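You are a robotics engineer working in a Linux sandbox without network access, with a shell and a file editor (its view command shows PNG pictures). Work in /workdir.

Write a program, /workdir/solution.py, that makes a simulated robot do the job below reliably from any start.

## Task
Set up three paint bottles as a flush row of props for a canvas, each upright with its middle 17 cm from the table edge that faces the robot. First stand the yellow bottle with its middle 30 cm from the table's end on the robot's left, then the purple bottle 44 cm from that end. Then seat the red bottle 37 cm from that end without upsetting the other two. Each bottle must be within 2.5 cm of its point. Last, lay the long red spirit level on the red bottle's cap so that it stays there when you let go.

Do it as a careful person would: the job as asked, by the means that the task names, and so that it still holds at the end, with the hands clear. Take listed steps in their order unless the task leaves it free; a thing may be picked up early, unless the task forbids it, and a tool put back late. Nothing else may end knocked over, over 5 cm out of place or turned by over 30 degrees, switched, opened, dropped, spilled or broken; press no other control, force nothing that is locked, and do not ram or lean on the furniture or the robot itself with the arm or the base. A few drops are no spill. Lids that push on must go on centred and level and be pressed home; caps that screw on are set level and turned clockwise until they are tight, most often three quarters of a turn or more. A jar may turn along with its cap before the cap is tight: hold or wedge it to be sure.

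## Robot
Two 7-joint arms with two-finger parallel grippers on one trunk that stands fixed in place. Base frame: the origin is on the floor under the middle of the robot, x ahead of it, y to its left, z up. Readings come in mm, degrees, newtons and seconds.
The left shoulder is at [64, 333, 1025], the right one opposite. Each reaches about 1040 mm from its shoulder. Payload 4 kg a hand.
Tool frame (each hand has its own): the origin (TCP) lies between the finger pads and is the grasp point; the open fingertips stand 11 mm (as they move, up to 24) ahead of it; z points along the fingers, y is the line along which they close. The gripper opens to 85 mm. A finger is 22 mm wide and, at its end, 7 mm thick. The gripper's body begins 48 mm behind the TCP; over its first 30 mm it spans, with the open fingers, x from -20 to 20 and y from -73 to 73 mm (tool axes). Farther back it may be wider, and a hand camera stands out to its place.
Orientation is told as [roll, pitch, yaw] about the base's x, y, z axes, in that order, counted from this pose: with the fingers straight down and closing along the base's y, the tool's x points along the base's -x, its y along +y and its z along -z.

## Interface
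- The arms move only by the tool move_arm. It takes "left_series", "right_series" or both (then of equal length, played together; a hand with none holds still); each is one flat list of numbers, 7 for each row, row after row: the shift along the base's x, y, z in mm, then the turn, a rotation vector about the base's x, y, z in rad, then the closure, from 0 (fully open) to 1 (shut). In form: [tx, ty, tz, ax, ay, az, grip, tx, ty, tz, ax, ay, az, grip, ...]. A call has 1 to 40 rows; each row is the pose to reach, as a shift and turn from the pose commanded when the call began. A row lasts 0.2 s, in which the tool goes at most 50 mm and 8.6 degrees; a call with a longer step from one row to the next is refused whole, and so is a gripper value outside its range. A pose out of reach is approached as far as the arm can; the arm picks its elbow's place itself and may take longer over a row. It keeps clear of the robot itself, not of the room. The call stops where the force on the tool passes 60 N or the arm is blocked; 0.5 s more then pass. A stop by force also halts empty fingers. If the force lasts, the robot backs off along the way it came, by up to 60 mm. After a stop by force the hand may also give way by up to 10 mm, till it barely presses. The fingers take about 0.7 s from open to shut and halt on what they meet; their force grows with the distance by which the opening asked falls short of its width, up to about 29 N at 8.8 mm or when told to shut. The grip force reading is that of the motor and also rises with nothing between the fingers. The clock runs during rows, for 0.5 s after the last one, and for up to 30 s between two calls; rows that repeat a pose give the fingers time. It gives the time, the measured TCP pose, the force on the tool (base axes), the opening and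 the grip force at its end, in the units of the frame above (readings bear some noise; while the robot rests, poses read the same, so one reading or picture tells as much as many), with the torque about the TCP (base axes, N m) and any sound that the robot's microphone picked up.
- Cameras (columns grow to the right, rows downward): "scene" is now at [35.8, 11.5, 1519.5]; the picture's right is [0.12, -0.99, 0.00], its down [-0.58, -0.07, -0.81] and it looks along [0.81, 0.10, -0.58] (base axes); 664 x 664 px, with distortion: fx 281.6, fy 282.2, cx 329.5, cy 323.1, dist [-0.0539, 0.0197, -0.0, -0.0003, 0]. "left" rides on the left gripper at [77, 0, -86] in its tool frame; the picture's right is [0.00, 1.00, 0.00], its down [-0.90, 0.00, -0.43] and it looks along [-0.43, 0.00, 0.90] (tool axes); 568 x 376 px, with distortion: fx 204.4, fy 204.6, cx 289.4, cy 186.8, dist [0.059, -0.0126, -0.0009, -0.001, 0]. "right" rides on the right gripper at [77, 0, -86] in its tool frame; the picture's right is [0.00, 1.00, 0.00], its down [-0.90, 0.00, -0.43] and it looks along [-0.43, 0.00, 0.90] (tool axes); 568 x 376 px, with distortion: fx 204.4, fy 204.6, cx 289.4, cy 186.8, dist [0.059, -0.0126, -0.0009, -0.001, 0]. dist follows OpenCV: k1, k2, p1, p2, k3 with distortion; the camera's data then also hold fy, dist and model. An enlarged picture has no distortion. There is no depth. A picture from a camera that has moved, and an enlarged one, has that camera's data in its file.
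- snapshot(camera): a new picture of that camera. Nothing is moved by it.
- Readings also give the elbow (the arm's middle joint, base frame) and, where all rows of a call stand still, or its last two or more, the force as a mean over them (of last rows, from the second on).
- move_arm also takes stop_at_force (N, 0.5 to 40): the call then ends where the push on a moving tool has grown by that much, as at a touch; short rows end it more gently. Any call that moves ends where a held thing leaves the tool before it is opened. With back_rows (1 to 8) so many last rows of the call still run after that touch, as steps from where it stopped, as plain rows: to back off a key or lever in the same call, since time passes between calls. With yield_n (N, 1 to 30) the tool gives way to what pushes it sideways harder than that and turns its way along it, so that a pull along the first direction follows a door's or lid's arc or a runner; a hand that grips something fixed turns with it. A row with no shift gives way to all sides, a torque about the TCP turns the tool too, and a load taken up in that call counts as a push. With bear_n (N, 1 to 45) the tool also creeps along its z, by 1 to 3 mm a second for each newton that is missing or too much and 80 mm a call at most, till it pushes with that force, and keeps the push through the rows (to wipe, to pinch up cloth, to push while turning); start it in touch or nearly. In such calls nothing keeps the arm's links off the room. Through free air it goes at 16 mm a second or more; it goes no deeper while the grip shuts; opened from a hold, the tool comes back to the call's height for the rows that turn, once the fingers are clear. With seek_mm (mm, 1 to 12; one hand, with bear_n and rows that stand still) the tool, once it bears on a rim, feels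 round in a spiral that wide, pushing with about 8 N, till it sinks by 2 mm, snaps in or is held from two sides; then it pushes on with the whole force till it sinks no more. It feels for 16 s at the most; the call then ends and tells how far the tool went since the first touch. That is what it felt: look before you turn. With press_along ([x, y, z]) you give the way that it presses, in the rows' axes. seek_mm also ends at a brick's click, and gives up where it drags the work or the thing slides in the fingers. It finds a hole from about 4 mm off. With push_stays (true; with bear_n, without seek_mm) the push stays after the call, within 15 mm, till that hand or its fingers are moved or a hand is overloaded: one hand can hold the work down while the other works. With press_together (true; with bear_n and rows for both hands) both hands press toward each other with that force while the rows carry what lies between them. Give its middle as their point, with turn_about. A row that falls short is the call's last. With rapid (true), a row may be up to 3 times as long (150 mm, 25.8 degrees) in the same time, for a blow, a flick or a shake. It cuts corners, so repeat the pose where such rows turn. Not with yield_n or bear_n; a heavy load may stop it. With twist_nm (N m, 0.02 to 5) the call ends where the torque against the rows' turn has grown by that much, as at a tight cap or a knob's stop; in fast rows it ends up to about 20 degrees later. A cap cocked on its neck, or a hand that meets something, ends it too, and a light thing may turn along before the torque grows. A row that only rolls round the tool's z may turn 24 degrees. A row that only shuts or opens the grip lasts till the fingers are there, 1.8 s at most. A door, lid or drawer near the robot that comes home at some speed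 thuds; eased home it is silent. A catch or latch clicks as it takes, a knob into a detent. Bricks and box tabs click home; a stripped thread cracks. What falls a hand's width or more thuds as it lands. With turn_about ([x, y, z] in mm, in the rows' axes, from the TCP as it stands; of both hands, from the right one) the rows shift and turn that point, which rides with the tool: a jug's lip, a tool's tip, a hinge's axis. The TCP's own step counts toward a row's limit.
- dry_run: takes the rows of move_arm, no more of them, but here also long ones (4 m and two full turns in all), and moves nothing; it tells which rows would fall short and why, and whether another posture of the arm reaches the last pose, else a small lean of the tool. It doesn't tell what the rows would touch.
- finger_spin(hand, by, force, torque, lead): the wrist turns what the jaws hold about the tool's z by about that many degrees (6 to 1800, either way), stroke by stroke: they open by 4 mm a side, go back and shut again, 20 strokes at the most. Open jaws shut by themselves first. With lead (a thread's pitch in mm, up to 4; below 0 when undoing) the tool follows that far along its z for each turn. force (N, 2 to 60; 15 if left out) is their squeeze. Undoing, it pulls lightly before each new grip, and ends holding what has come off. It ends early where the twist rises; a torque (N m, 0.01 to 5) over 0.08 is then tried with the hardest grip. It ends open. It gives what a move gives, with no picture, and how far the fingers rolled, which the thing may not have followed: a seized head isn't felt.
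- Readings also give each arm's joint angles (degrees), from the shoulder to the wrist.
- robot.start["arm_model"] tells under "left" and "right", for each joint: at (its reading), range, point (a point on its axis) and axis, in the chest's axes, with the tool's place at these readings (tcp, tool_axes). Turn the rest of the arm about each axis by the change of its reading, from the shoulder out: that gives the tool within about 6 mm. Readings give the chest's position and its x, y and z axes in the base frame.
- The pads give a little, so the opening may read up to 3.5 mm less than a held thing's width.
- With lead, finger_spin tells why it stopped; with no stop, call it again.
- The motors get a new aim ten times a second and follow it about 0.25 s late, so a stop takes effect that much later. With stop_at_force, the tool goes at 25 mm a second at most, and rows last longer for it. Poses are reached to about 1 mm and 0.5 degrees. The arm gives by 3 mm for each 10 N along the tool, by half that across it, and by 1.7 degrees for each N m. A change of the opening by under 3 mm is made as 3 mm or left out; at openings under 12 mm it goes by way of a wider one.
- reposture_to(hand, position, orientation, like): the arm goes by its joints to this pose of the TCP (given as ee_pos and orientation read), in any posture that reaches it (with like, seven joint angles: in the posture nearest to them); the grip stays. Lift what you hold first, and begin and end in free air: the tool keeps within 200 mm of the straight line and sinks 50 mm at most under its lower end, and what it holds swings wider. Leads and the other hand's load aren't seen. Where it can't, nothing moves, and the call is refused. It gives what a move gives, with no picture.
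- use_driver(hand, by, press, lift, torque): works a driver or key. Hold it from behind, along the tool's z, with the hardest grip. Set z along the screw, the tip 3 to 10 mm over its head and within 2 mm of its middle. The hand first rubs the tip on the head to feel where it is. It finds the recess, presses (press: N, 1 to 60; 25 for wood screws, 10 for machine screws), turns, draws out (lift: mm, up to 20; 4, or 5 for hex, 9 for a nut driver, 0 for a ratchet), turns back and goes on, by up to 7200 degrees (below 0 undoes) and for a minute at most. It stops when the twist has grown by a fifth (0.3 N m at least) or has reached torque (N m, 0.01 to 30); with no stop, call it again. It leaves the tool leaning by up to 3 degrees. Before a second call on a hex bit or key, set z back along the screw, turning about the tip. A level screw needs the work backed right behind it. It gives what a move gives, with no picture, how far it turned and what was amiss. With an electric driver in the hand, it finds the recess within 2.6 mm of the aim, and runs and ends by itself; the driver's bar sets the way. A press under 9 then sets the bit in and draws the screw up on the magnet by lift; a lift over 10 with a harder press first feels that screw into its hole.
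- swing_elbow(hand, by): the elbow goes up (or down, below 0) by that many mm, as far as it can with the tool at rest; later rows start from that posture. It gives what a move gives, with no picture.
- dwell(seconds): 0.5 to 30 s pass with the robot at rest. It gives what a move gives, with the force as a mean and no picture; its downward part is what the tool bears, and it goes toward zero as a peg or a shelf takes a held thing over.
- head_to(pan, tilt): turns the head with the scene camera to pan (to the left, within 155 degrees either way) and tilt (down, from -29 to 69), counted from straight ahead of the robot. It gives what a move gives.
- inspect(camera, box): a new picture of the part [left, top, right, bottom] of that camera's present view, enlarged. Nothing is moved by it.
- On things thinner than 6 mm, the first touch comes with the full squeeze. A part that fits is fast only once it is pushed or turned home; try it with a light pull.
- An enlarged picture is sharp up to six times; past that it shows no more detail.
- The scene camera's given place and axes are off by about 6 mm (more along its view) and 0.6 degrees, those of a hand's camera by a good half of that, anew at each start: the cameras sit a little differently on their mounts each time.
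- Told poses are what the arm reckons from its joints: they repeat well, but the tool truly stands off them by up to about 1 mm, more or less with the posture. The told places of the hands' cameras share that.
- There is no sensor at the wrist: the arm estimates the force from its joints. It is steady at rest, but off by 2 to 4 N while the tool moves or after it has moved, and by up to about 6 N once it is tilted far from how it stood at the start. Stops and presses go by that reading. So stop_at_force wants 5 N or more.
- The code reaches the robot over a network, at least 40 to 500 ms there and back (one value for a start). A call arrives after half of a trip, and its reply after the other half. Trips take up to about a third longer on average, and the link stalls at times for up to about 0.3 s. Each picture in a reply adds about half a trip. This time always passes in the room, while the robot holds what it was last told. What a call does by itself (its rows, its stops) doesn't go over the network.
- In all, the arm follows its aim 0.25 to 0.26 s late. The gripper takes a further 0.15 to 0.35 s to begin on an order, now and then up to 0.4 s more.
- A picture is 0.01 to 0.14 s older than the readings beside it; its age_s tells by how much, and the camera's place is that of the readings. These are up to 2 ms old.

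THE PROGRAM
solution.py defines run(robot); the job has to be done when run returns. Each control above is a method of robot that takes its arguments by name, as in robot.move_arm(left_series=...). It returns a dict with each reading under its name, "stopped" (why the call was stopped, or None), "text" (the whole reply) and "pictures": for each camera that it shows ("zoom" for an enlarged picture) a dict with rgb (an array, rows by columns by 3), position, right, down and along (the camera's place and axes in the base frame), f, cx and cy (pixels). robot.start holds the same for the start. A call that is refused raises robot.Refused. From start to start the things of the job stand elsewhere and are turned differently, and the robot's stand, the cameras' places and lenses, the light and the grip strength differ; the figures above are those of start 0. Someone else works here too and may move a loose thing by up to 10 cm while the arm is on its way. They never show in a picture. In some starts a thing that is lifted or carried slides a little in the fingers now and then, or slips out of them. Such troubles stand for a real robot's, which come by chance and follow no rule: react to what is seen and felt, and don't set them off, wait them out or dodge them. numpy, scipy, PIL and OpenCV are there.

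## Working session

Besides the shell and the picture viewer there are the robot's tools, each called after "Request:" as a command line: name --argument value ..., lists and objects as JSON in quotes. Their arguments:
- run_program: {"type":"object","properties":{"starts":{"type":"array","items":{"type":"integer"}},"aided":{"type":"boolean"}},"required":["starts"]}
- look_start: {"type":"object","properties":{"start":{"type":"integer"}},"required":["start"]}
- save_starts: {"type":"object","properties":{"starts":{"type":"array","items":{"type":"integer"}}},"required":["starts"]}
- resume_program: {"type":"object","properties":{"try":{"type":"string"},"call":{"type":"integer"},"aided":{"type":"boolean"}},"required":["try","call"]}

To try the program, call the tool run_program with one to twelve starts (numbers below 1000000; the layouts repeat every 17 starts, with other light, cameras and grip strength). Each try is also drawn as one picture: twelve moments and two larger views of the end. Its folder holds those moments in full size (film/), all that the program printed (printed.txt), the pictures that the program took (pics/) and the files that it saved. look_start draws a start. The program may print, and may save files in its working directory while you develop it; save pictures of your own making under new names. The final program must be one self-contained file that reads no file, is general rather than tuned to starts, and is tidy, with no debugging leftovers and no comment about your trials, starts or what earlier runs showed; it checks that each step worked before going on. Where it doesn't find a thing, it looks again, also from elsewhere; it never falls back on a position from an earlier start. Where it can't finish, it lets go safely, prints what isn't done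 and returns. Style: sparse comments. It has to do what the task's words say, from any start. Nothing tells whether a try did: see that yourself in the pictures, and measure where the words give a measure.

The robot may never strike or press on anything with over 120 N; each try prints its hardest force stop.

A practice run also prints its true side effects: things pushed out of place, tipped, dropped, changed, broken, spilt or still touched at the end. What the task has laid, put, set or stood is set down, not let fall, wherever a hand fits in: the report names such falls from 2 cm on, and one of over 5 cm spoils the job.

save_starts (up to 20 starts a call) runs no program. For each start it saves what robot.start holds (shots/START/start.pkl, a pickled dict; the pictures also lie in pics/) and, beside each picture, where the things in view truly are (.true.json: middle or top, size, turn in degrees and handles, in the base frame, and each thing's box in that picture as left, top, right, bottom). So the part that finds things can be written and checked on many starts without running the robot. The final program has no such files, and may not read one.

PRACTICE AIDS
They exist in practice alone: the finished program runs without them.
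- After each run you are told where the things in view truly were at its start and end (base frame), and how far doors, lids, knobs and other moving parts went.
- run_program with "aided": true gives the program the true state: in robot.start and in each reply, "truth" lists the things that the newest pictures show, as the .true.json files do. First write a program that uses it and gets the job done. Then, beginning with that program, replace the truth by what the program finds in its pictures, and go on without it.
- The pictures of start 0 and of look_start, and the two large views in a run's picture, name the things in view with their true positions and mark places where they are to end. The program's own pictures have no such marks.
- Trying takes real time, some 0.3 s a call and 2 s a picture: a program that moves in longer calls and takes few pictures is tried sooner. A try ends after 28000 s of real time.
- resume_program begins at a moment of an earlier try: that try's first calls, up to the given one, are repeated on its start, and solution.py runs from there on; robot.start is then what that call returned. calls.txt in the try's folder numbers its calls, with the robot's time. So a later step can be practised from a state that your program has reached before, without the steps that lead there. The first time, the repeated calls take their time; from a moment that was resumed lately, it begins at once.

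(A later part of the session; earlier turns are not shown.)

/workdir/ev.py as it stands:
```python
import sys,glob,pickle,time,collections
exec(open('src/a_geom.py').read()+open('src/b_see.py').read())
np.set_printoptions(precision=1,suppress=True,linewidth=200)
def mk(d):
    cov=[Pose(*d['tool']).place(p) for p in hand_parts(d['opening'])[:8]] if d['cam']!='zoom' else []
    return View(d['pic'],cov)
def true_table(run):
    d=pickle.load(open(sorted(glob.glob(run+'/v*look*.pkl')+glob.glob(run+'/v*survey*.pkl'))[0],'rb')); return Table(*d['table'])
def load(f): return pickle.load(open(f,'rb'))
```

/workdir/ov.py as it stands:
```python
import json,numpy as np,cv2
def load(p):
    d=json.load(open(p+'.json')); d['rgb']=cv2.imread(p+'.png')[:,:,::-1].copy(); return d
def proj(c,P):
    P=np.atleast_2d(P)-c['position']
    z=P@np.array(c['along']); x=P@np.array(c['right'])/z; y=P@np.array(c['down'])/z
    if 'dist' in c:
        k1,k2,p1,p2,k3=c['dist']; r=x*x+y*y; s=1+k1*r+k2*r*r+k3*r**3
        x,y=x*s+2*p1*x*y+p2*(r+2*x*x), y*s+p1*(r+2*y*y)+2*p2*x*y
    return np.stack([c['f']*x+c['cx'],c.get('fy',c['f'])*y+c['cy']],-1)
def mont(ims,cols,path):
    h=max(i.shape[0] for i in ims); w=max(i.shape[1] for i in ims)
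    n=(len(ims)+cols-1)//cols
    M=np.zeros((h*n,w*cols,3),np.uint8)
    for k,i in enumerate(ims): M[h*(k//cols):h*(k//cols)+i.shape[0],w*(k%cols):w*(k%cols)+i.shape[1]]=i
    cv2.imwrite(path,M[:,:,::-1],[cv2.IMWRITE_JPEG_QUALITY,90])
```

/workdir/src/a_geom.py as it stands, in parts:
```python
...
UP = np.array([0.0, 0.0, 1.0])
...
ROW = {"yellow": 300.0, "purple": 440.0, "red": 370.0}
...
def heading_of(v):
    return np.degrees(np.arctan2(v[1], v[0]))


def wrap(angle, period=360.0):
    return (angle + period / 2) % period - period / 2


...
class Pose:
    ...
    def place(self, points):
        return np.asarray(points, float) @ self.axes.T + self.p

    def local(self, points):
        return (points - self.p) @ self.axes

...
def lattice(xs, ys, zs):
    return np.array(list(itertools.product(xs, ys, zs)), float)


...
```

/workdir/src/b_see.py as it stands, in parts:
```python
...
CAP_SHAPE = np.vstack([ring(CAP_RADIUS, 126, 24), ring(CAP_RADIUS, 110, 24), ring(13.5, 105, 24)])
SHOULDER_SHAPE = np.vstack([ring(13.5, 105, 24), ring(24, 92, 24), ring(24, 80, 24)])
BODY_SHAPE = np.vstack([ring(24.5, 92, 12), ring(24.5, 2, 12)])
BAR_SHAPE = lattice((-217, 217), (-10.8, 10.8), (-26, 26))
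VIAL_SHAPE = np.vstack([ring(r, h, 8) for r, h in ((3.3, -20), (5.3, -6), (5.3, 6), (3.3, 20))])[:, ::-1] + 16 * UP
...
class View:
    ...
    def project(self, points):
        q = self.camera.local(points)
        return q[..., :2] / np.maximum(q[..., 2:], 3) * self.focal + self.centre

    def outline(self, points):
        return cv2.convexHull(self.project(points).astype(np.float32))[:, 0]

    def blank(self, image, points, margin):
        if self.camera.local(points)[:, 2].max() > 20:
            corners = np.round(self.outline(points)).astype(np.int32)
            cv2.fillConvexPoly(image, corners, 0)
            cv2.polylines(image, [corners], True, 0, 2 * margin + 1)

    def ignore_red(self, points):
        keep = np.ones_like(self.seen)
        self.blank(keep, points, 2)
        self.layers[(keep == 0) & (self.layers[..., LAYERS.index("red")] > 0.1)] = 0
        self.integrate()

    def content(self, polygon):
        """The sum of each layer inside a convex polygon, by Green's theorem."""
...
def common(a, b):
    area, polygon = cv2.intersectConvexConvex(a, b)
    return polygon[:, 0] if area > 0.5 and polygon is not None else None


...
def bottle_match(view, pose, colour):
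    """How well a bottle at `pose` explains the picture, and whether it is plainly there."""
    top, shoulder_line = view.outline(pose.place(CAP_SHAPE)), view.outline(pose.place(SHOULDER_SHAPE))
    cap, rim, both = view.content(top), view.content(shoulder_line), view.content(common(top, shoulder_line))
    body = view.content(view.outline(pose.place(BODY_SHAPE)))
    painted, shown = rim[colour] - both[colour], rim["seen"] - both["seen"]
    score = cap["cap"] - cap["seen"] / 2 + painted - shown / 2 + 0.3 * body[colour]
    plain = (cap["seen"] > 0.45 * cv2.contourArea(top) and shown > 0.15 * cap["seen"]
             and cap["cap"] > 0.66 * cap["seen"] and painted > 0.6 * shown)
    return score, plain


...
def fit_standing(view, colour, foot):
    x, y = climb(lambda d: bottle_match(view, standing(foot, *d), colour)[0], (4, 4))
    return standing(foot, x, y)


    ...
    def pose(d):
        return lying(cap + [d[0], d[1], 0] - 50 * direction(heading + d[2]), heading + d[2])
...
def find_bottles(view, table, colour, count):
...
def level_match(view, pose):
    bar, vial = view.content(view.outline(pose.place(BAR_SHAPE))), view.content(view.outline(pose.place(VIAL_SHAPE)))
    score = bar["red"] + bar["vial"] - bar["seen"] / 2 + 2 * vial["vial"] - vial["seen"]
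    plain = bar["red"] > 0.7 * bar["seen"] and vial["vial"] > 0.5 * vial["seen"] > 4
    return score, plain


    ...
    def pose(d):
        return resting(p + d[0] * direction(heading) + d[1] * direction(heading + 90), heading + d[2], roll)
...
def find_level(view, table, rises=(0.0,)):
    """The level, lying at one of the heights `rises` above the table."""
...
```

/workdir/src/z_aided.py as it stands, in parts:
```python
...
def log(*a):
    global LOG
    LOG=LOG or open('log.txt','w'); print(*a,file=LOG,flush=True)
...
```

```bash
cd /workdir && nproc && cat > ev_obj.py <<'EOF'
from ev import *
from multiprocessing import Pool
NAMES={'yellow paint bottle':'yellow','violet paint bottle':'purple','red paint bottle':'red','spirit level':'level'}
def one(a):
    run,f=a
    T=true_table(run); d=load(f)
    if d['tag'].startswith('held'): return None
    t0=time.time(); v=mk(d); out=[]
    tr={NAMES[t['name']]:t for t in d['truth'] if t['name'] in NAMES}
    lv=find_level(v,T,(0,126))
    if lv: v.ignore_red(lv.pose.place(BAR_SHAPE))
    res={'level':lv}
    for c in ROW:
        b=find_bottles(v,T,c,3); res[c]=b[0] if b else None
    s=''
    for n in ('level','yellow','purple','red'):
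        t=tr.get(n); r=res[n]
        last=d['last'].get(n)
        if r is None: s+=f'| {n[0]} '+('MISS' if t else '-').ljust(22)
        else:
            c=t['centre'] if t else (last[0] if last else [0,0,0])
            e=r.middle-np.array(c)
            s+=f'| {n[0]} {e[0]:5.1f} {e[1]:5.1f} {e[2]:4.0f}'+(' ' if t else '?')+(f'{wrap(heading_of(r.pose.axes[:,0])-t["yaw"],180):4.1f}' if n=='level' and t else '    ')+('' if r.upright else 'L').ljust(1)
    return f'{f[5:]:36s}{s} {time.time()-t0:.1f}'
if __name__=='__main__':
    jobs=[(run,f) for run in sorted(glob.glob(sys.argv[1])) for f in sorted(glob.glob(run+'/v*'+(sys.argv[2] if len(sys.argv)>2 else '')+'*.pkl'))]
    with Pool(4) as p:
        for r in p.imap(one,jobs):
            if r: print(r)
EOF
OMP_NUM_THREADS=1 python ev_obj.py 'runs/00[456]_*' 'scene'; OMP_NUM_THREADS=1 python ev_obj.py 'runs/00[456]_*' 'survey'
```

```text
2
004_start0/v001_scene.pkl           | l  12.4  -6.2    0 -0.2 | y  95.8  20.6  -36     L| p   9.0  -5.5    1      | r MISS                   2.1
004_start0/v026_scene.pkl           | l 201.5   7.8 -126 -1.1 | y  78.8   6.3  -36     L| p   8.5  -5.8    1      | r MISS                   1.8
005_start1/v001_scene.pkl           | l  -3.5  -0.0    0  0.6 | y  -7.8   1.0    1      | p  -2.2   0.8    1      | r 100.0   2.2  -36     L 2.1
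005_start1/v026_scene.pkl           | l 194.0  18.2 -126  0.0 | y  59.3  13.8  -36     L| p  -3.5   1.8    1      | r MISS                   2.0
005_start13/v001_scene.pkl          | l   5.1   6.9    0 -0.7 | y   9.5   8.5    1      | p   4.8   4.2    1      | r MISS                   1.8
005_start13/v022_scene.pkl          | l   5.0   8.1    0 -0.7 | y MISS                  | p   4.2   5.5    1      | r MISS                   1.7
005_start15/v001_scene.pkl          | l   4.8   2.8    0  0.2 | y   4.5   1.0    1      | p   3.5   3.8    1      | r MISS                   2.0
005_start15/v026_scene.pkl          | l MISS                  | y   4.2   1.5    1      | p   2.2   3.8    1      | r -50.6  15.4  -36     L 1.9
005_start16/v001_scene.pkl          | l  -1.6  13.4    0  0.0 | y MISS                  | p  -3.2  18.2    1      | r 103.0  16.6  -36     L 1.7
005_start16/v027_scene.pkl          | l  -0.9  13.4    0  0.4 | y  40.5  42.2  -36     L| p  -3.0  13.8    1      | r  69.5 -18.1  -36     L 1.8
005_start2/v001_scene.pkl           | l   2.1   1.4    0  0.0 | y   1.8   1.5    1      | p   2.8   2.8    1      | r MISS                   1.9
005_start2/v023_scene.pkl           | l   2.1   2.0    0 -0.2 | y MISS                  | p   0.5   2.8    1      | r  13.0  -1.2    1       1.8
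005_start4/v001_scene.pkl           | l MISS                  | y -19.0 -10.2    1      | p -14.2   4.5    1      | r  73.0  -2.4  -36     L 1.9
005_start4/v030_scene.pkl           | l 180.0  -2.5 -126  1.2 | y  46.8   2.8  -36     L| p -15.5   0.5    1      | r MISS                   1.8
005_start5/v001_scene.pkl           | l   8.1   2.6    0  0.5 | y   6.8   2.2    1      | p   6.2   5.0    1      | r MISS                   2.0
005_start5/v026_scene.pkl           | l 205.2  21.3 -126  0.6 | y MISS                  | p   5.5   5.0    1      | r MISS                   1.8
005_start6/v001_scene.pkl           | l  10.5  -0.4    0 -0.5 | y  14.5   4.0    1      | p  13.2  -5.8    1      | r  20.0  -2.0    1       1.8
005_start6/v013_scene.pkl           | l  10.8  -0.3    0 -0.4 | y  69.0  15.4  -36     L| p   7.0  10.2  -40     L| r 125.0   1.6  -36     L 1.9
005_start7/v001_scene.pkl           | l   7.6  -2.0    0  0.2 | y   7.0  -2.0    1      | p   7.8  -2.0    1      | r MISS                   1.9
005_start7/v026_scene.pkl           | l 207.0  14.0 -126 -0.4 | y   5.8  -1.5    1      | p   7.8  -1.5    1      | r MISS                   1.8
005_start9/v001_scene.pkl           | l   0.5  -0.8    0  0.9 | y MISS                  | p   3.5   0.8    1      | r MISS                   1.7
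005_start9/v026_scene.pkl           | l 206.5   1.0 -126  1.5 | y  65.4   7.9  -36     L| p   0.8   0.8    1      | r MISS                   1.7
006_start14/v001_scene.pkl          | l   2.5   2.0    0 -0.7 | y MISS                  | p   3.0  -1.5    1      | r  10.8   0.0    1       1.9
006_start14/v023_scene.pkl          | l   2.6   2.1    0 -0.1 | y MISS                  | p   4.0  -0.5    1      | r MISS                   1.4
006_start6/v001_scene.pkl           | l  10.5  -0.4    0 -0.5 | y  14.5   4.0    1      | p  13.2  -5.8    1      | r  20.0  -2.0    1       1.8
006_start6/v023_scene.pkl           | l MISS                  | y MISS                  | p  11.8  -1.0    1      | r MISS                   1.7
006_start8/v001_scene.pkl           | l  -8.5   2.3    0 -0.2 | y MISS                  | p -13.0   4.5    1      | r MISS                   1.8
006_start8/v026_scene.pkl           | l 193.0   0.8 -126  0.8 | y  53.7   9.1  -36     L| p -12.2   3.2    1      | r MISS                   1.5
004_start0/v002_survey.pkl          | l   5.8  -1.0    0  0.6 | y   4.2   1.2    1      | p   7.5  -0.5    1      | r MISS                   1.6
004_start0/v003_survey.pkl          | l   3.9  -1.7    0  0.6 | y   0.8  -0.8    1      | p   4.2   1.0    1      | r MISS                   1.9
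005_start1/v002_survey.pkl          | l  -2.2  -1.5    0 -0.6 | y  -0.2   1.2    1      | p MISS                  | r MISS                   1.3
005_start1/v003_survey.pkl          | l   0.4   2.5    0 -0.5 | y   2.2  -1.2    1      | p  -1.8   3.0    1      | r MISS                   1.8
005_start13/v002_survey.pkl         | l  -3.4  -4.0    0 -0.1 | y  -0.8  -0.2    1      | p  -2.0  -5.8    1      | r MISS                   1.2
005_start13/v003_survey.pkl         | l  -2.2   0.4    0 -0.2 | y   1.0   7.0    1      | p   0.0  -1.0    1      | r MISS                   1.7
005_start15/v002_survey.pkl         | l   3.2 -10.5    0  0.8 | y   1.0  -2.2    1      | p MISS                  | r MISS                   1.7
005_start15/v003_survey.pkl         | l  -0.8  -2.5    0  0.7 | y  -2.0   0.5    1      | p   0.8  -1.5    1      | r MISS                   1.7
005_start16/v002_survey.pkl         | l  -0.7   0.5    0  0.1 | y  -2.0  -2.2    1      | p MISS                  | r MISS                   1.6
005_start16/v003_survey.pkl         | l  -0.4  -5.1    0 -0.0 | y  -3.0  -8.8    1      | p  -2.2   0.8    1      | r MISS                   1.6
005_start2/v002_survey.pkl          | l   8.7  -1.0    0  0.0 | y  10.8   2.0    1      | p MISS                  | r MISS                   1.5
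005_start2/v003_survey.pkl          | l   8.8   3.5    0  0.2 | y  10.8   8.2    1      | p   9.8   0.5    1      | r MISS                   1.7
005_start4/v002_survey.pkl          | l   0.5   1.0    0  0.0 | y   1.8   1.2    1      | p MISS                  | r MISS                   1.6
005_start4/v003_survey.pkl          | l   2.4   2.9    0  0.2 | y   3.0   6.2    1      | p   1.0   0.8    1      | r MISS                   1.6
005_start5/v002_survey.pkl          | l  -2.7  -3.4    0 -0.3 | y   0.5   0.0    1      | p MISS                  | r MISS                   1.8
005_start5/v003_survey.pkl          | l  -0.7  -0.0    0 -0.3 | y   1.0  -1.0    1      | p  -1.0   0.2    1      | r MISS                   1.7
005_start6/v002_survey.pkl          | l  -5.5  -1.7    0  0.1 | y  -4.5  -1.0    1      | p MISS                  | r MISS                   1.2
005_start6/v003_survey.pkl          | l  -6.9   3.5    0 -0.3 | y  -6.2  -0.8    1      | p  -5.0  -1.5    1      | r MISS                   1.6
005_start7/v002_survey.pkl          | l   1.4  -8.6    0  0.7 | y  -1.8  -2.0    1      | p MISS                  | r MISS                   1.5
005_start7/v003_survey.pkl          | l  -1.6  -4.4    0  0.7 | y  -7.0  -9.5    1      | p  -0.8  -1.2    1      | r MISS                   1.6
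005_start9/v002_survey.pkl          | l  -1.1   2.8    0 -0.1 | y  -2.8   2.0    1      | p MISS                  | r MISS                   1.4
005_start9/v003_survey.pkl          | l  -1.2  -0.8    0  0.0 | y  -3.8  -2.8    1      | p  -2.8   3.5    1      | r MISS                   1.5
006_start14/v002_survey.pkl         | l  -1.1  -1.0    0 -0.4 | y   1.0   4.0    1      | p MISS                  | r MISS                   1.8
006_start14/v003_survey.pkl         | l  -0.3   7.0    0 -0.5 | y   2.0  12.5    1      | p   1.5   3.0    1      | r MISS                   1.7
006_start6/v002_survey.pkl          | l  -5.5  -1.7    0  0.1 | y  -4.5  -1.0    1      | p MISS                  | r MISS                   1.3
006_start6/v003_survey.pkl          | l  -6.9   3.5    0 -0.3 | y  -6.2  -0.8    1      | p  -5.0  -1.5    1      | r MISS                   1.2
006_start8/v002_survey.pkl          | l  -0.3   2.0    0  0.8 | y   0.2   6.0    1      | p MISS                  | r MISS                   1.3
006_start8/v003_survey.pkl          | l  -1.6   4.6    0  0.8 | y  -2.0   8.0    1      | p   0.5   5.0    1      | r MISS                   1.1
```

```bash
cd /workdir && cat > vis.py <<'EOF'
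from ev import *
import ov
def layers(v):
    L=v.layers
    im=np.full(L.shape[:2]+(3,),200.0)*L[...,6:7]
    cols=[(0,0,0),(255,220,0),(170,0,255),(255,0,0),(0,200,255),(0,255,0)]
    for k,c in enumerate(cols): im=im*(1-L[...,k:k+1])+L[...,k:k+1]*np.array(c)
    return im.astype(np.uint8)
def raw(d):
    p=d['pic']; rgb=np.asarray(p['rgb'])
    if 'dist' in p:
        K=np.array([[p['f'],0,p['cx']],[0,p.get('fy',p['f']),p['cy']],[0,0,1]]); rgb=cv2.undistort(rgb,K,np.array(p['dist'],float))
    return rgb.copy()
if __name__=='__main__':
    ims=[]
    for f in sys.argv[2:]:
        d=load(f); v=mk(d); a,b=raw(d),layers(v)
        if d['cam']=='zoom':
            h=a.shape[0]; a,b=[i[int(h*.18):int(h*.72),int(h*.05):int(h*.95)] for i in (a,b)]
        ims+=[a,b]
    ov.mont(ims,2,sys.argv[1]); print(ims[0].shape)
EOF
python vis.py v/a.jpg runs/004_start0/v001_scene.pkl runs/005_start16/v001_scene.pkl runs/005_start4/v001_scene.pkl runs/005_start1/v026_scene.pkl
```

```text
(359, 597, 3)
```

View /workdir/v/a.jpg

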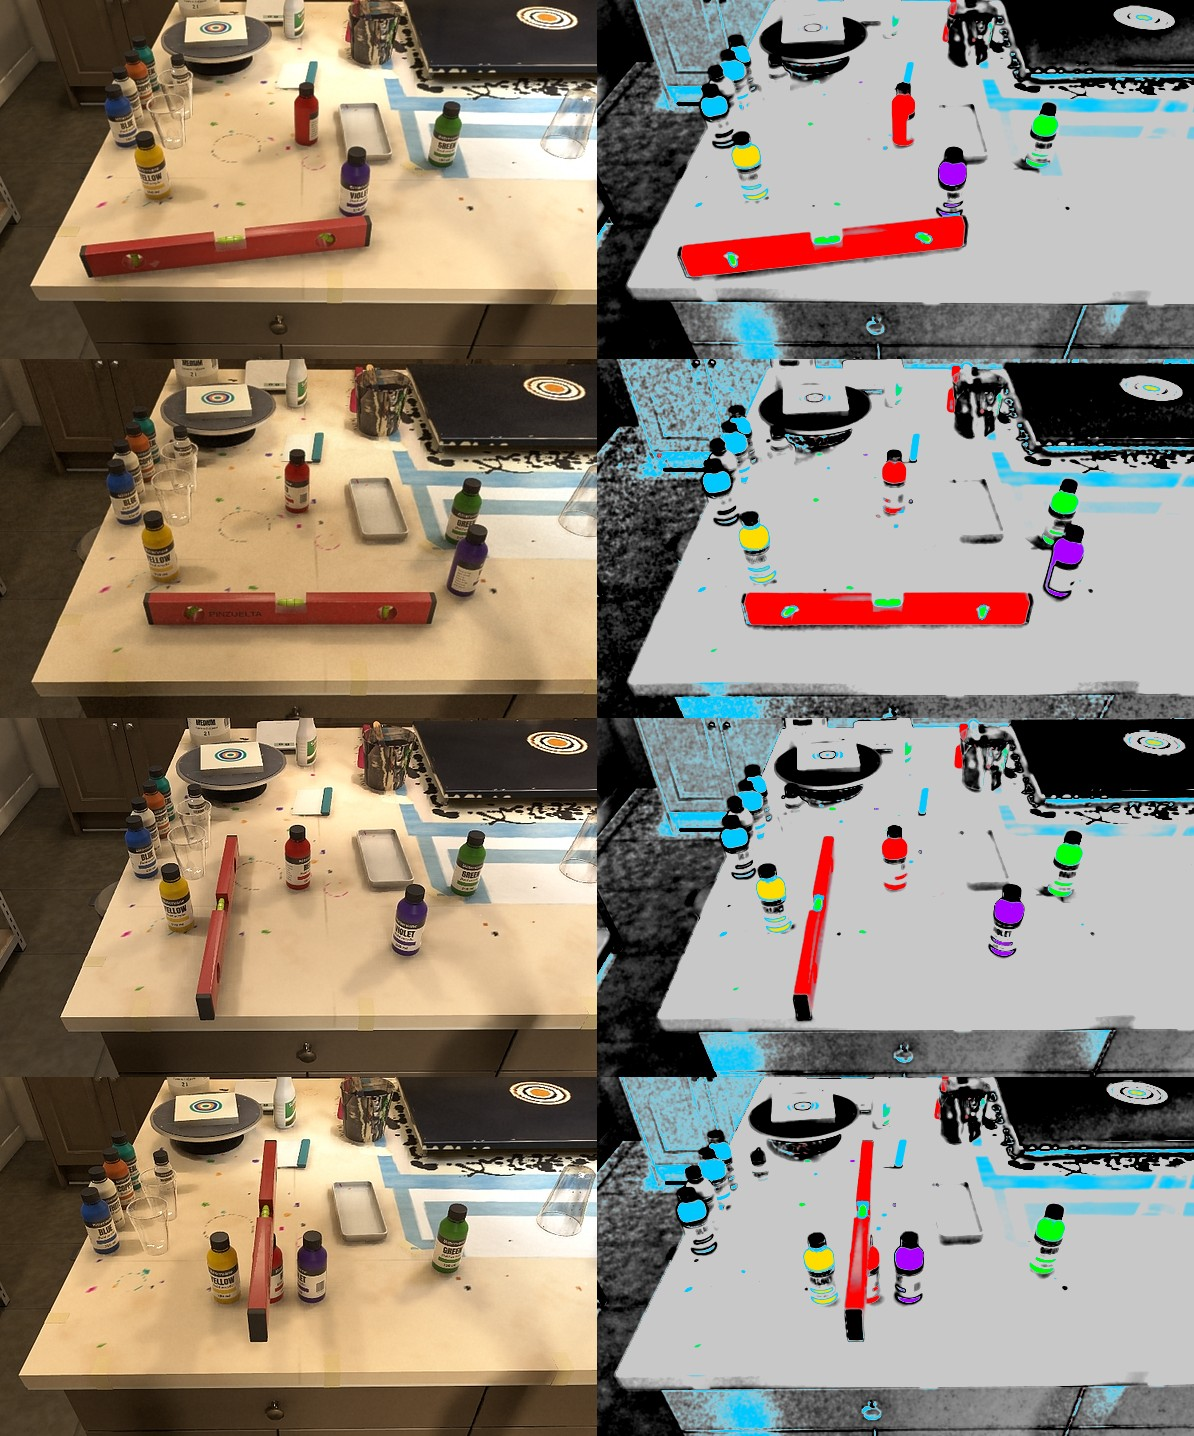

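```bash
cd /workdir && cat > ev_plain.py <<'EOF'
from ev import *
NAMES={'yellow paint bottle':'yellow','violet paint bottle':'purple','red paint bottle':'red'}
for f in sorted(glob.glob(sys.argv[1])):
    d=load(f); v=mk(d); s=''
    for t in d['truth']:
        if t['name'] in NAMES and t['tilt']<5:
            c=NAMES[t['name']]; foot=np.array(t['centre'])-61*UP
            pose=fit_standing(v,c,foot)
            top, sl = v.outline(pose.place(CAP_SHAPE)), v.outline(pose.place(SHOULDER_SHAPE))
            cap, rim, both = v.content(top), v.content(sl), v.content(common(top, sl))
            s+=f" | {c[0]} e{(pose.p-foot)[:2]} vis {cap['seen']/cv2.contourArea(top):.2f} sh {(rim['seen']-both['seen'])/max(cap['seen'],1):.2f} cap {cap['cap']/max(cap['seen'],1):.2f} col {(rim[c]-both[c])/max(rim['seen']-both['seen'],1):.2f}"
    print(f[5:],s)
EOF
python ev_plain.py 'runs/00[456]*/v001*'
```

```text
004_start0/v001_scene.pkl  | y e[11.5 -8.2] vis 1.00 sh 1.45 cap 0.65 col 0.93 | p e[ 9.  -5.5] vis 1.00 sh 1.44 cap 0.80 col 0.92 | r e[11.5 -8.8] vis 1.00 sh 1.47 cap 0.63 col 0.94
005_start1/v001_scene.pkl  | y e[-7.8  1. ] vis 1.00 sh 1.43 cap 0.73 col 0.94 | p e[0.  0.2] vis 1.00 sh 1.43 cap 0.82 col 0.93 | r e[1.  2.5] vis 1.00 sh 1.46 cap 0.64 col 0.96
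005_start13/v001_scene.pkl  | y e[9.5 8.5] vis 1.00 sh 1.44 cap 0.72 col 0.94 | p e[4.8 4.2] vis 1.00 sh 1.43 cap 0.85 col 0.94 | r e[11.2  5.5] vis 1.00 sh 1.47 cap 0.64 col 0.97
005_start15/v001_scene.pkl  | y e[4.5 1. ] vis 1.00 sh 1.41 cap 0.74 col 0.93 | p e[3.5 3.8] vis 1.00 sh 1.42 cap 0.85 col 0.92 | r e[0.8 2.8] vis 1.00 sh 1.44 cap 0.62 col 0.97
005_start16/v001_scene.pkl  | y e[-2.  13.8] vis 1.00 sh 1.44 cap 0.64 col 0.93 | p e[-3.2 18.2] vis 1.00 sh 1.43 cap 0.80 col 0.91 | r e[-3.8 16.5] vis 1.00 sh 1.47 cap 0.61 col 0.96
005_start2/v001_scene.pkl  | y e[1.8 1.5] vis 1.00 sh 1.43 cap 0.67 col 0.92 | p e[2.8 2.8] vis 1.00 sh 1.43 cap 0.79 col 0.90 | r e[-1.   2.2] vis 1.00 sh 1.46 cap 0.52 col 0.97
005_start4/v001_scene.pkl  | y e[-19.  -10.2] vis 1.00 sh 1.44 cap 0.68 col 0.90 | p e[-14.2   4.5] vis 1.00 sh 1.43 cap 0.78 col 0.90 | r e[-24.   -1.8] vis 1.00 sh 1.46 cap 0.63 col 0.96
005_start5/v001_scene.pkl  | y e[6.8 2.2] vis 1.00 sh 1.42 cap 0.72 col 0.91 | p e[6.2 5. ] vis 1.00 sh 1.41 cap 0.75 col 0.93 | r e[5.2 5. ] vis 1.00 sh 1.45 cap 0.59 col 0.96
005_start6/v001_scene.pkl  | y e[14.5  4. ] vis 1.00 sh 1.43 cap 0.70 col 0.94 | p e[13.2 -5.8] vis 1.00 sh 1.43 cap 0.86 col 0.92 | r e[20. -2.] vis 1.00 sh 1.46 cap 0.69 col 0.97
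005_start7/v001_scene.pkl  | y e[ 7. -2.] vis 1.00 sh 1.43 cap 0.73 col 0.94 | p e[ 7.8 -2. ] vis 1.00 sh 1.42 cap 0.85 col 0.92 | r e[ 8.2 -2. ] vis 1.00 sh 1.46 cap 0.52 col 0.97
005_start9/v001_scene.pkl  | y e[-5.2 -0.8] vis 1.00 sh 1.45 cap 0.59 col 0.93 | p e[3.5 0.8] vis 1.00 sh 1.43 cap 0.82 col 0.92 | r e[4.  3.2] vis 1.00 sh 1.48 cap 0.57 col 0.95
006_start14/v001_scene.pkl  | y e[5.  4.2] vis 1.00 sh 1.42 cap 0.66 col 0.95 | p e[ 3.  -1.5] vis 1.00 sh 1.41 cap 0.82 col 0.95 | r e[10.8  0. ] vis 1.00 sh 1.45 cap 0.71 col 0.98
006_start6/v001_scene.pkl  | y e[14.5  4. ] vis 1.00 sh 1.43 cap 0.70 col 0.94 | p e[13.2 -5.8] vis 1.00 sh 1.43 cap 0.86 col 0.92 | r e[20. -2.] vis 1.00 sh 1.46 cap 0.69 col 0.97
006_start8/v001_scene.pkl  | y e[-8.5  1. ] vis 1.00 sh 1.44 cap 0.63 col 0.94 | p e[-13.    4.5] vis 1.00 sh 1.44 cap 0.84 col 0.90 | r e[-12.8   1.5] vis 1.00 sh 1.47 cap 0.48 col 0.94
```

```bash
cd /workdir && ls runs/005_start1 | head -40; cat > ev_moves.py <<'EOF'
import glob,re,ast,numpy as np,sys
for f in sorted(glob.glob(sys.argv[1]+'/log.txt')):
    last={}; tcp=None; line=''
    for l in open(f):
        m=re.match(r'\s+T (\w+) (\[.*?\]) (\S+) (\S+)',l)
        if m:
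            p=np.array(ast.literal_eval(m[2]))
            if m[1] in last and np.linalg.norm(p-last[m[1]])>8 and np.linalg.norm(p-tcp)>70: print(f,m[1],last[m[1]],p,m[4],'|',line[:110])
            last[m[1]]=p
        elif l[0].isdigit():
            line=l; tcp=np.array(ast.literal_eval(re.search(r'\[.*?\]',l)[0]))
EOF
python ev_moves.py 'runs/*'
```

```text
calls.txt
film
film.png
log.txt
pics
printed.txt
solution.py
v001_scene.pkl
v002_survey.pkl
v003_survey.pkl
v004_pre_yellow.pkl
v005_pre_yellow.pkl
v006_held_yellow.pkl
v007_held_yellow.pkl
v008_look.pkl
v009_pre_purple.pkl
v010_pre_purple.pkl
v011_held_purple.pkl
v012_held_purple.pkl
v013_look.pkl
v014_pre_red.pkl
v015_pre_red.pkl
v016_held_red.pkl
v017_held_red.pkl
v018_look.pkl
v019_pre_level.pkl
v020_pre_level.pkl
v021_held_level.pkl
v022_held_level.pkl
v023_held_level.pkl
v024_held_level.pkl
v025_look.pkl
v026_scene.pkl
runs/006_start6/log.txt red [599.  52. 961.] [613.  55. 964.] 13 | 99 move_arm left 156.3 [508.4, 212.0, 1085.0] [-0.1, 28.0, 119.8] w 22.0 F [0.2, -0.3, -3.2] J [19, 10, 24, 96
runs/006_start6/log.txt red [613.  55. 964.] [679.  65. 924.] 90 | 100 move_arm left 157.6 [520.7, 174.7, 1085.0] [-0.1, 28.0, 138.0] w 22.0 F [0.1, 0.2, -6.0] J [29, 7, 23, 99,
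runs/006_start6/log.txt yellow [602. 129. 963.] [616. 196. 942.] 70 | 102 move_arm left 160.3 [547.5, 105.8, 1085.0] [0.0, 27.8, 171.1] w 0.0 F [-1.6, -3.5, 1.4] J [59, 14, 37, 92,
runs/006_start6/log.txt red [679.  65. 924.] [686.  39. 924.] 90 | 102 move_arm left 160.3 [547.5, 105.8, 1085.0] [0.0, 27.8, 171.1] w 0.0 F [-1.6, -3.5, 1.4] J [59, 14, 37, 92,
runs/006_start6/log.txt level [ 536.  137. 1034.] [491.  47. 927.] 89 | 102 move_arm left 160.3 [547.5, 105.8, 1085.0] [0.0, 27.8, 171.1] w 0.0 F [-1.6, -3.5, 1.4] J [59, 14, 37, 92,
runs/006_start6/log.txt yellow [616. 196. 942.] [642. 203. 924.] 90 | 103 dwell left 163.0 [547.4, 106.0, 1085.1] [0.0, 27.8, 171.1] w 0.0 F [-1.6, -3.5, 1.3] J [59, 14, 37, 92, -2
runs/006_start6/log.txt red [686.  39. 924.] [683.  50. 924.] 90 | 103 dwell left 163.0 [547.4, 106.0, 1085.1] [0.0, 27.8, 171.1] w 0.0 F [-1.6, -3.5, 1.3] J [59, 14, 37, 92, -2
runs/006_start6/log.txt level [491.  47. 927.] [331.  46. 858.] 87 | 103 dwell left 163.0 [547.4, 106.0, 1085.1] [0.0, 27.8, 171.1] w 0.0 F [-1.6, -3.5, 1.3] J [59, 14, 37, 92, -2
```

```bash
cd /workdir && python - <<'EOF'
s=open('src/b_see.py').read()
s=s.replace("BAR_SHAPE = lattice((-217, 217), (-10.8, 10.8), (-26, 26))","BAR_SHAPE = lattice(np.linspace(-217, 217, 15), (-10.8, 10.8), (-26, 26))")
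s=s.replace('''        return cv2.convexHull(self.project(points).astype(np.float32))[:, 0]
''','''        ahead = points[self.camera.local(points)[:, 2] > 10]
        corners = self.project(ahead) if len(ahead) > 2 else np.array([[-9, -9], [-9, -5], [-5, -9]])
        return cv2.convexHull(corners.astype(np.float32))[:, 0]
''')
s=s.replace('''        if self.camera.local(points)[:, 2].max() > 20:
            corners = np.round(self.outline(points)).astype(np.int32)
            cv2.fillConvexPoly(image, corners, 0)
            cv2.polylines(image, [corners], True, 0, 2 * margin + 1)
''','''        corners = np.round(self.outline(points)).astype(np.int32)
        cv2.fillConvexPoly(image, corners, 0)
        cv2.polylines(image, [corners], True, 0, 2 * margin + 1)
''')
s=s.replace('''score = cap["cap"] - cap["seen"] / 2 + painted''','''score = cap["cap"] - 0.4 * cap["seen"] + painted''')
s=s.replace('''cap["cap"] > 0.66 * cap["seen"] and painted > 0.6 * shown''','''cap["cap"] > 0.38 * cap["seen"] and painted > 0.65 * shown''')
s=s.replace('''vial["vial"] > 0.5 * vial["seen"] > 4''','''vial["vial"] > 0.25 * vial["seen"] > 2''')
open('src/b_see.py','w').write(s)
EOF
OMP_NUM_THREADS=1 python ev_obj.py 'runs/00[456]_*' 'scene'; OMP_NUM_THREADS=1 python ev_obj.py 'runs/00[456]_*' 'pre' > v/pre.txt;  OMP_NUM_THREADS=1 python ev_obj.py 'runs/00[456]_*' 'look' > v/look.txt; head -70 v/pre.txt
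```

```text
004_start0/v001_scene.pkl           | l  12.6  -5.7    0 -0.3 | y  11.5  -8.2    1      | p   9.0  -5.5    1      | r  11.5  -8.8    1       2.3
004_start0/v026_scene.pkl           | l 201.0   7.5 -126 -1.3 | y  10.5  -6.2    1      | p   8.5  -5.8    1      | r MISS                   2.2
005_start1/v001_scene.pkl           | l  -3.5  -0.0    0  0.5 | y  -7.8   1.0    1      | p  -2.2   0.8    1      | r  -1.0   2.5    1       2.3
005_start1/v026_scene.pkl           | l 199.0  18.8 -126 -0.4 | y  -5.8   1.2    1      | p  -3.5   1.8    1      | r MISS                   2.3
005_start13/v001_scene.pkl          | l   4.8   6.4    0 -0.7 | y   9.5   8.5    1      | p   4.8   4.2    1      | r  11.2   5.5    1       2.2
005_start13/v022_scene.pkl          | l   5.5   6.1    0 -0.5 | y   6.5   6.0    1      | p   4.2   5.5    1      | r  12.8   6.2    0       2.1
005_start15/v001_scene.pkl          | l   4.9   2.3    0  0.2 | y   4.5   1.0    1      | p   3.5   4.0    1      | r   0.8   2.8    1       2.3
005_start15/v026_scene.pkl          | l 163.5  17.2 -126 -0.4 | y   4.2   1.5    1      | p   2.2   3.8    1      | r MISS                   2.1
005_start16/v001_scene.pkl          | l  -0.7  14.4    0 -0.1 | y  -2.0  13.8    1      | p  -3.2  18.2    1      | r  -3.8  16.5    1       2.1
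005_start16/v027_scene.pkl          | l  -0.6  13.9    0  0.4 | y MISS                  | p  -3.0  13.8    1      | r  70.0 -17.3  -36     L 2.1
005_start2/v001_scene.pkl           | l   2.4   1.9    0 -0.1 | y   1.8   1.5    1      | p   2.8   2.8    1      | r  -1.0   2.2    1       2.1
005_start2/v023_scene.pkl           | l   2.4   1.5    0  0.2 | y MISS                  | p   0.5   2.8    1      | r  12.8  -1.2    1       1.7
005_start4/v001_scene.pkl           | l   8.0  -6.0    0  0.8 | y -19.0 -10.2    1      | p -14.2   4.5    1      | r -24.0  -1.8    1       2.2
005_start4/v030_scene.pkl           | l 175.0  -2.5 -126  1.1 | y -16.2  -4.2    1      | p -15.5   0.5    1      | r MISS                   1.9
005_start5/v001_scene.pkl           | l   7.9   3.1    0  0.3 | y   6.8   2.2    1      | p   6.2   5.0    1      | r   4.8   5.0    1       2.2
005_start5/v026_scene.pkl           | l 197.2  21.0 -126  0.5 | y   3.5   3.2    1      | p   5.5   5.0    1      | r MISS                   2.0
005_start6/v001_scene.pkl           | l  10.3   0.6    0 -0.5 | y  14.5   4.0    1      | p  13.2  -5.8    1      | r  20.0  -2.0    1       2.1
005_start6/v013_scene.pkl           | l  10.5  -0.4    0 -0.5 | y  12.2   1.2    1      | p   6.4   9.6  -40     L| r  20.2  -2.0    1       2.1
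005_start7/v001_scene.pkl           | l   7.9  -1.5    0  0.2 | y   7.0  -2.0    1      | p   7.8  -2.0    1      | r   8.2  -2.0    1       2.1
005_start7/v026_scene.pkl           | l 186.0  14.5 -126 -0.3 | y   5.8  -1.5    1      | p   7.8  -1.5    1      | r MISS                   1.9
005_start9/v001_scene.pkl           | l   0.4  -1.3    0  0.8 | y  -5.2  -0.8    1      | p   3.5   0.8    1      | r   4.0   3.2    1       2.0
005_start9/v026_scene.pkl           | l 194.0   1.0 -126  1.5 | y  -1.5   0.8    1      | p   0.8   0.8    1      | r MISS                   1.9
006_start14/v001_scene.pkl          | l   2.5   1.0    0 -0.6 | y   5.0   4.2    1      | p   3.0  -1.5    1      | r  10.8   0.0    1       2.1
006_start14/v023_scene.pkl          | l   2.4   2.1    0  0.0 | y MISS                  | p   4.0  -0.5    1      | r MISS                   1.6
006_start6/v001_scene.pkl           | l  10.3   0.6    0 -0.5 | y  14.5   4.0    1      | p  13.2  -5.8    1      | r  20.0  -2.0    1       1.9
006_start6/v023_scene.pkl           | l MISS                  | y MISS                  | p  11.8  -1.0    1      | r MISS                   2.0
006_start8/v001_scene.pkl           | l  -8.5   2.3    0 -0.2 | y  -8.5   1.0    1      | p -13.0   4.5    1      | r -12.8   1.5    1       2.0
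006_start8/v026_scene.pkl           | l 182.0   1.0 -126  0.8 | y -11.0   1.2    1      | p -12.2   3.2    1      | r MISS                   1.8
004_start0/v004_pre_yellow.pkl      | l MISS                  | y   4.8   0.5    1      | p MISS                  | r MISS                   1.7
004_start0/v005_pre_yellow.pkl      | l MISS                  | y   4.5   0.8    1      | p MISS                  | r MISS                   1.6
004_start0/v009_pre_purple.pkl      | l  -7.9   5.2    0  0.6 | y  -6.8   5.5    1      | p  -6.2   2.5    1      | r MISS                   2.0
004_start0/v010_pre_purple.pkl      | l  -8.1   7.6    0  0.4 | y MISS                  | p  -6.2   2.0    1      | r  28.6  57.3  -36     L 2.1
004_start0/v014_pre_red.pkl         | l MISS                  | y MISS                  | p MISS                  | r  -6.5   2.8    1       1.3
004_start0/v015_pre_red.pkl         | l MISS                  | y MISS                  | p MISS                  | r  -6.2   2.5    1       1.3
004_start0/v019_pre_level.pkl       | l  -0.1   6.8    0  0.6 | y   0.8  -1.5    1      | p MISS                  | r   2.5  -1.5    1       1.6
004_start0/v020_pre_level.pkl       | l   2.9  -9.0    0  0.4 | y  38.4  10.4  -36     L| p MISS                  | r  51.9 -21.3  -36     L 1.8
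005_start1/v004_pre_yellow.pkl      | l MISS                  | y   0.2   1.2    1      | p MISS                  | r -298.4  37.5  -36     L 1.6
005_start1/v005_pre_yellow.pkl      | l MISS                  | y   1.0   1.5    1      | p MISS                  | r MISS                   1.6
005_start1/v009_pre_purple.pkl      | l  -1.8   6.0    0 -0.2 | y MISS                  | p   1.2   4.0    1      | r MISS                   1.7
005_start1/v010_pre_purple.pkl      | l  -3.2   8.4    0 -0.3 | y MISS                  | p   1.0   3.8    1      | r MISS                   1.7
005_start1/v014_pre_red.pkl         | l MISS                  | y -12.9  71.6  -36     L| p MISS                  | r   0.8   4.5    1       1.1
005_start1/v015_pre_red.pkl         | l MISS                  | y MISS                  | p MISS                  | r   0.2   4.0    1       1.6
005_start1/v019_pre_level.pkl       | l   0.8  10.0    0 -1.0 | y MISS                  | p  -2.8  -2.5    1      | r  -3.0  -4.8    1       2.1
005_start1/v020_pre_level.pkl       | l   2.2  -2.5    0 -0.6 | y MISS                  | p  73.7  10.7  -36     L| r  60.9  31.5  -36     L 2.0
005_start13/v004_pre_level.pkl      | l  -1.4  30.1    0 -1.2 | y MISS                  | p  50.0 -53.4  -36     L| r MISS                   0.7
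005_start13/v005_pre_level.pkl      | l  -1.4   3.5    0 -0.3 | y MISS                  | p MISS                  | r MISS                   1.4
005_start13/v008_pre_yellow.pkl     | l MISS                  | y  -3.2   0.2    1      | p MISS                  | r MISS                   1.2
005_start13/v009_pre_yellow.pkl     | l MISS                  | y  -3.8   0.0    1      | p MISS                  | r MISS                   1.4
005_start13/v013_pre_purple.pkl     | l MISS                  | y   3.8  -1.2    1      | p   4.0  -1.8    1      | r MISS                   2.0
005_start13/v014_pre_purple.pkl     | l MISS                  | y  10.0  81.4  -36     L| p   3.5  -2.0    1      | r MISS                   1.5
005_start13/v018_pre_red.pkl        | l MISS                  | y MISS                  | p MISS                  | r   4.8  -0.8    1       1.2
005_start13/v019_pre_red.pkl        | l MISS                  | y MISS                  | p MISS                  | r   4.2  -0.8    1       1.2
005_start15/v004_pre_yellow.pkl     | l MISS                  | y   0.8  -3.5    1      | p MISS                  | r  76.0 -74.2  -36     L 1.6
005_start15/v005_pre_yellow.pkl     | l MISS                  | y   0.8  -3.8    1      | p MISS                  | r  68.6 -78.6  -36     L 1.5
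005_start15/v009_pre_purple.pkl     | l MISS                  | y   3.8   4.0    1      | p   3.2   0.8    1      | r -258.0 -40.0    1       1.9
005_start15/v010_pre_purple.pkl     | l MISS                  | y  14.6  91.6  -36     L| p   2.8   0.5    1      | r  65.8  80.4  -36     L 1.7
005_start15/v014_pre_red.pkl        | l MISS                  | y MISS                  | p MISS                  | r   0.2  -3.2    1       1.2
005_start15/v015_pre_red.pkl        | l MISS                  | y MISS                  | p MISS                  | r   0.8  -3.5    1       1.2
005_start15/v019_pre_level.pkl      | l  -5.3  10.0    0  0.6 | y MISS                  | p  -2.8  -0.8    1      | r MISS                   1.4
005_start15/v020_pre_level.pkl      | l  -3.7  -4.9    0  0.8 | y MISS                  | p  36.1  -2.1  -36     L| r MISS                   1.6
005_start16/v004_pre_level.pkl      | l  -2.5 -13.0    0  1.2 | y MISS                  | p MISS                  | r MISS                   1.2
005_start16/v005_pre_level.pkl      | l  -3.2  -9.0    0  0.1 | y MISS                  | p MISS                  | r MISS                   1.2
005_start16/v008_pre_yellow.pkl     | l MISS                  | y   0.5  -2.2    1      | p MISS                  | r  61.0 -67.0  -36     L 1.5
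005_start16/v009_pre_yellow.pkl     | l MISS                  | y   0.5  -2.5    1      | p MISS                  | r MISS                   1.2
005_start16/v013_pre_purple.pkl     | l MISS                  | y MISS                  | p  -5.8  -1.2    1      | r  61.7   4.1  -36     L 1.5
005_start16/v014_pre_purple.pkl     | l MISS                  | y MISS                  | p  -6.0  -1.0    1      | r MISS                   1.4
005_start16/v018_pre_red.pkl        | l MISS                  | y MISS                  | p MISS                  | r  -6.5  -3.2    1       1.2
005_start16/v019_pre_red.pkl        | l MISS                  | y MISS                  | p MISS                  | r  -6.2  -3.2    1       1.2
005_start16/v023_pre_level.pkl      | l  -3.2 -10.0    0  0.7 | y  18.5   0.5  -36     L| p  -6.8   2.0    1      | r  -8.2  -0.5    1       1.9
005_start16/v024_pre_level.pkl      | l  -2.5   2.0    0 -0.1 | y  43.5  15.3  -36     L| p  38.5 -28.3  -36     L| r  31.0  -8.6  -36     L 1.3
005_start2/v004_pre_yellow.pkl      | l   6.6  -5.0    0  0.2 | y  10.2   0.0    1      | p MISS                  | r MISS                   2.0
005_start2/v005_pre_yellow.pkl      | l   5.2 -10.9    0 -0.1 | y   9.2   0.2    1      | p MISS                  | r MISS                   1.8
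005_start2/v009_pre_purple.pkl      | l  -5.1  11.5    0  0.2 | y  43.0 100.8  -36     L| p  -2.5   3.2    1      | r MISS                   0.8
005_start2/v010_pre_purple.pkl      | l  -5.7  12.1    0  0.2 | y MISS                  | p  -3.0   3.0    1      | r MISS                   1.5
005_start2/v014_pre_red.pkl         | l MISS                  | y MISS                  | p MISS                  | r  -3.0   3.2    1       1.3
005_start2/v015_pre_red.pkl         | l MISS                  | y MISS                  | p MISS                  | r  -3.2   3.0    1       1.0
005_start2/v019_pre_level.pkl       | l   2.5  16.1    0  0.5 | y   2.8  -5.5    1      | p   4.5  -8.2    1      | r   5.8  -7.8    1       1.9
005_start2/v020_pre_level.pkl       | l   3.2  -7.0    0  1.0 | y  80.9  19.1  -36     L| p  71.7 -51.0  -36     L| r MISS                   2.0
005_start4/v004_pre_level.pkl       | l  -1.0   0.0    0 -0.2 | y   0.8   0.5    1      | p MISS                  | r MISS                   1.8
005_start4/v005_pre_level.pkl       | l   0.0   0.0    0  0.8 | y   0.5   0.8    1      | p MISS                  | r MISS                   0.7
005_start4/v008_pre_yellow.pkl      | l MISS                  | y   0.2   0.2    1      | p MISS                  | r   1.0   0.0    1       1.3
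005_start4/v009_pre_yellow.pkl      | l MISS                  | y   0.2  -0.5    1      | p MISS                  | r  71.0 -90.2  -36     L 1.3
005_start4/v013_pre_purple.pkl      | l MISS                  | y   4.2   6.5    1      | p   2.8   2.0    1      | r  73.1  65.3  -36     L 1.8
005_start4/v014_pre_purple.pkl      | l MISS                  | y  34.5 100.1  -36     L| p   2.2   2.0    1      | r MISS                   1.7
005_start4/v018_pre_red.pkl         | l MISS                  | y MISS                  | p MISS                  | r   2.2   2.2    1       1.4
005_start4/v019_pre_red.pkl         | l MISS                  | y MISS                  | p MISS                  | r   2.2   2.5    1       1.1
005_start4/v023_pre_level.pkl       | l  -1.3 -10.9    0  0.5 | y   0.5  -1.5    1      | p MISS                  | r  48.8 -51.7  -36     L 1.4
005_start4/v024_pre_level.pkl       | l  -1.3   1.0    0 -0.1 | y  47.0 -19.0  -36     L| p MISS                  | r  58.5 -48.2  -36     L 1.4
005_start5/v004_pre_yellow.pkl      | l  -2.8  -1.1    0 -0.2 | y   0.8   1.5    1      | p MISS                  | r MISS                   1.3
005_start5/v005_pre_yellow.pkl      | l MISS                  | y   0.8   2.2    1      | p MISS                  | r MISS                   1.5
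005_start5/v009_pre_purple.pkl      | l  -6.2  -2.5    0 -0.2 | y  -4.8   1.2    1      | p  -6.2  -0.5    1      | r MISS                   1.8
005_start5/v010_pre_purple.pkl      | l  -6.9   2.9    0 -0.4 | y  -5.2   1.2    1      | p  -6.2  -0.5    1      | r MISS                   1.8
005_start5/v014_pre_red.pkl         | l MISS                  | y MISS                  | p MISS                  | r   1.0   0.8    1       1.5
005_start5/v015_pre_red.pkl         | l MISS                  | y MISS                  | p MISS                  | r   1.0   1.0    1       1.2
005_start5/v019_pre_level.pkl       | l   0.3  -5.0    0 -0.6 | y   1.2  -2.0    1      | p   0.0  -2.2    1      | r   0.5  -2.8    1       1.7
005_start5/v020_pre_level.pkl       | l   0.9  14.1    0  1.2 | y  66.1  33.0  -36     L| p MISS                  | r MISS                   1.5
005_start6/v004_pre_yellow.pkl      | l MISS                  | y  -4.0  -1.2    1      | p MISS                  | r MISS                   1.4
005_start6/v005_pre_yellow.pkl      | l MISS                  | y  -4.0  -1.2    1      | p MISS                  | r  48.0  -5.0  -36     L 1.4
```

```bash
cd /workdir && python vis.py v/a.jpg runs/005_start13/v004_pre_level.pkl runs/005_start2/v019_pre_level.pkl runs/005_start5/v020_pre_level.pkl runs/005_start15/v009_pre_purple.pkl
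```

```text
(376, 568, 3)
```

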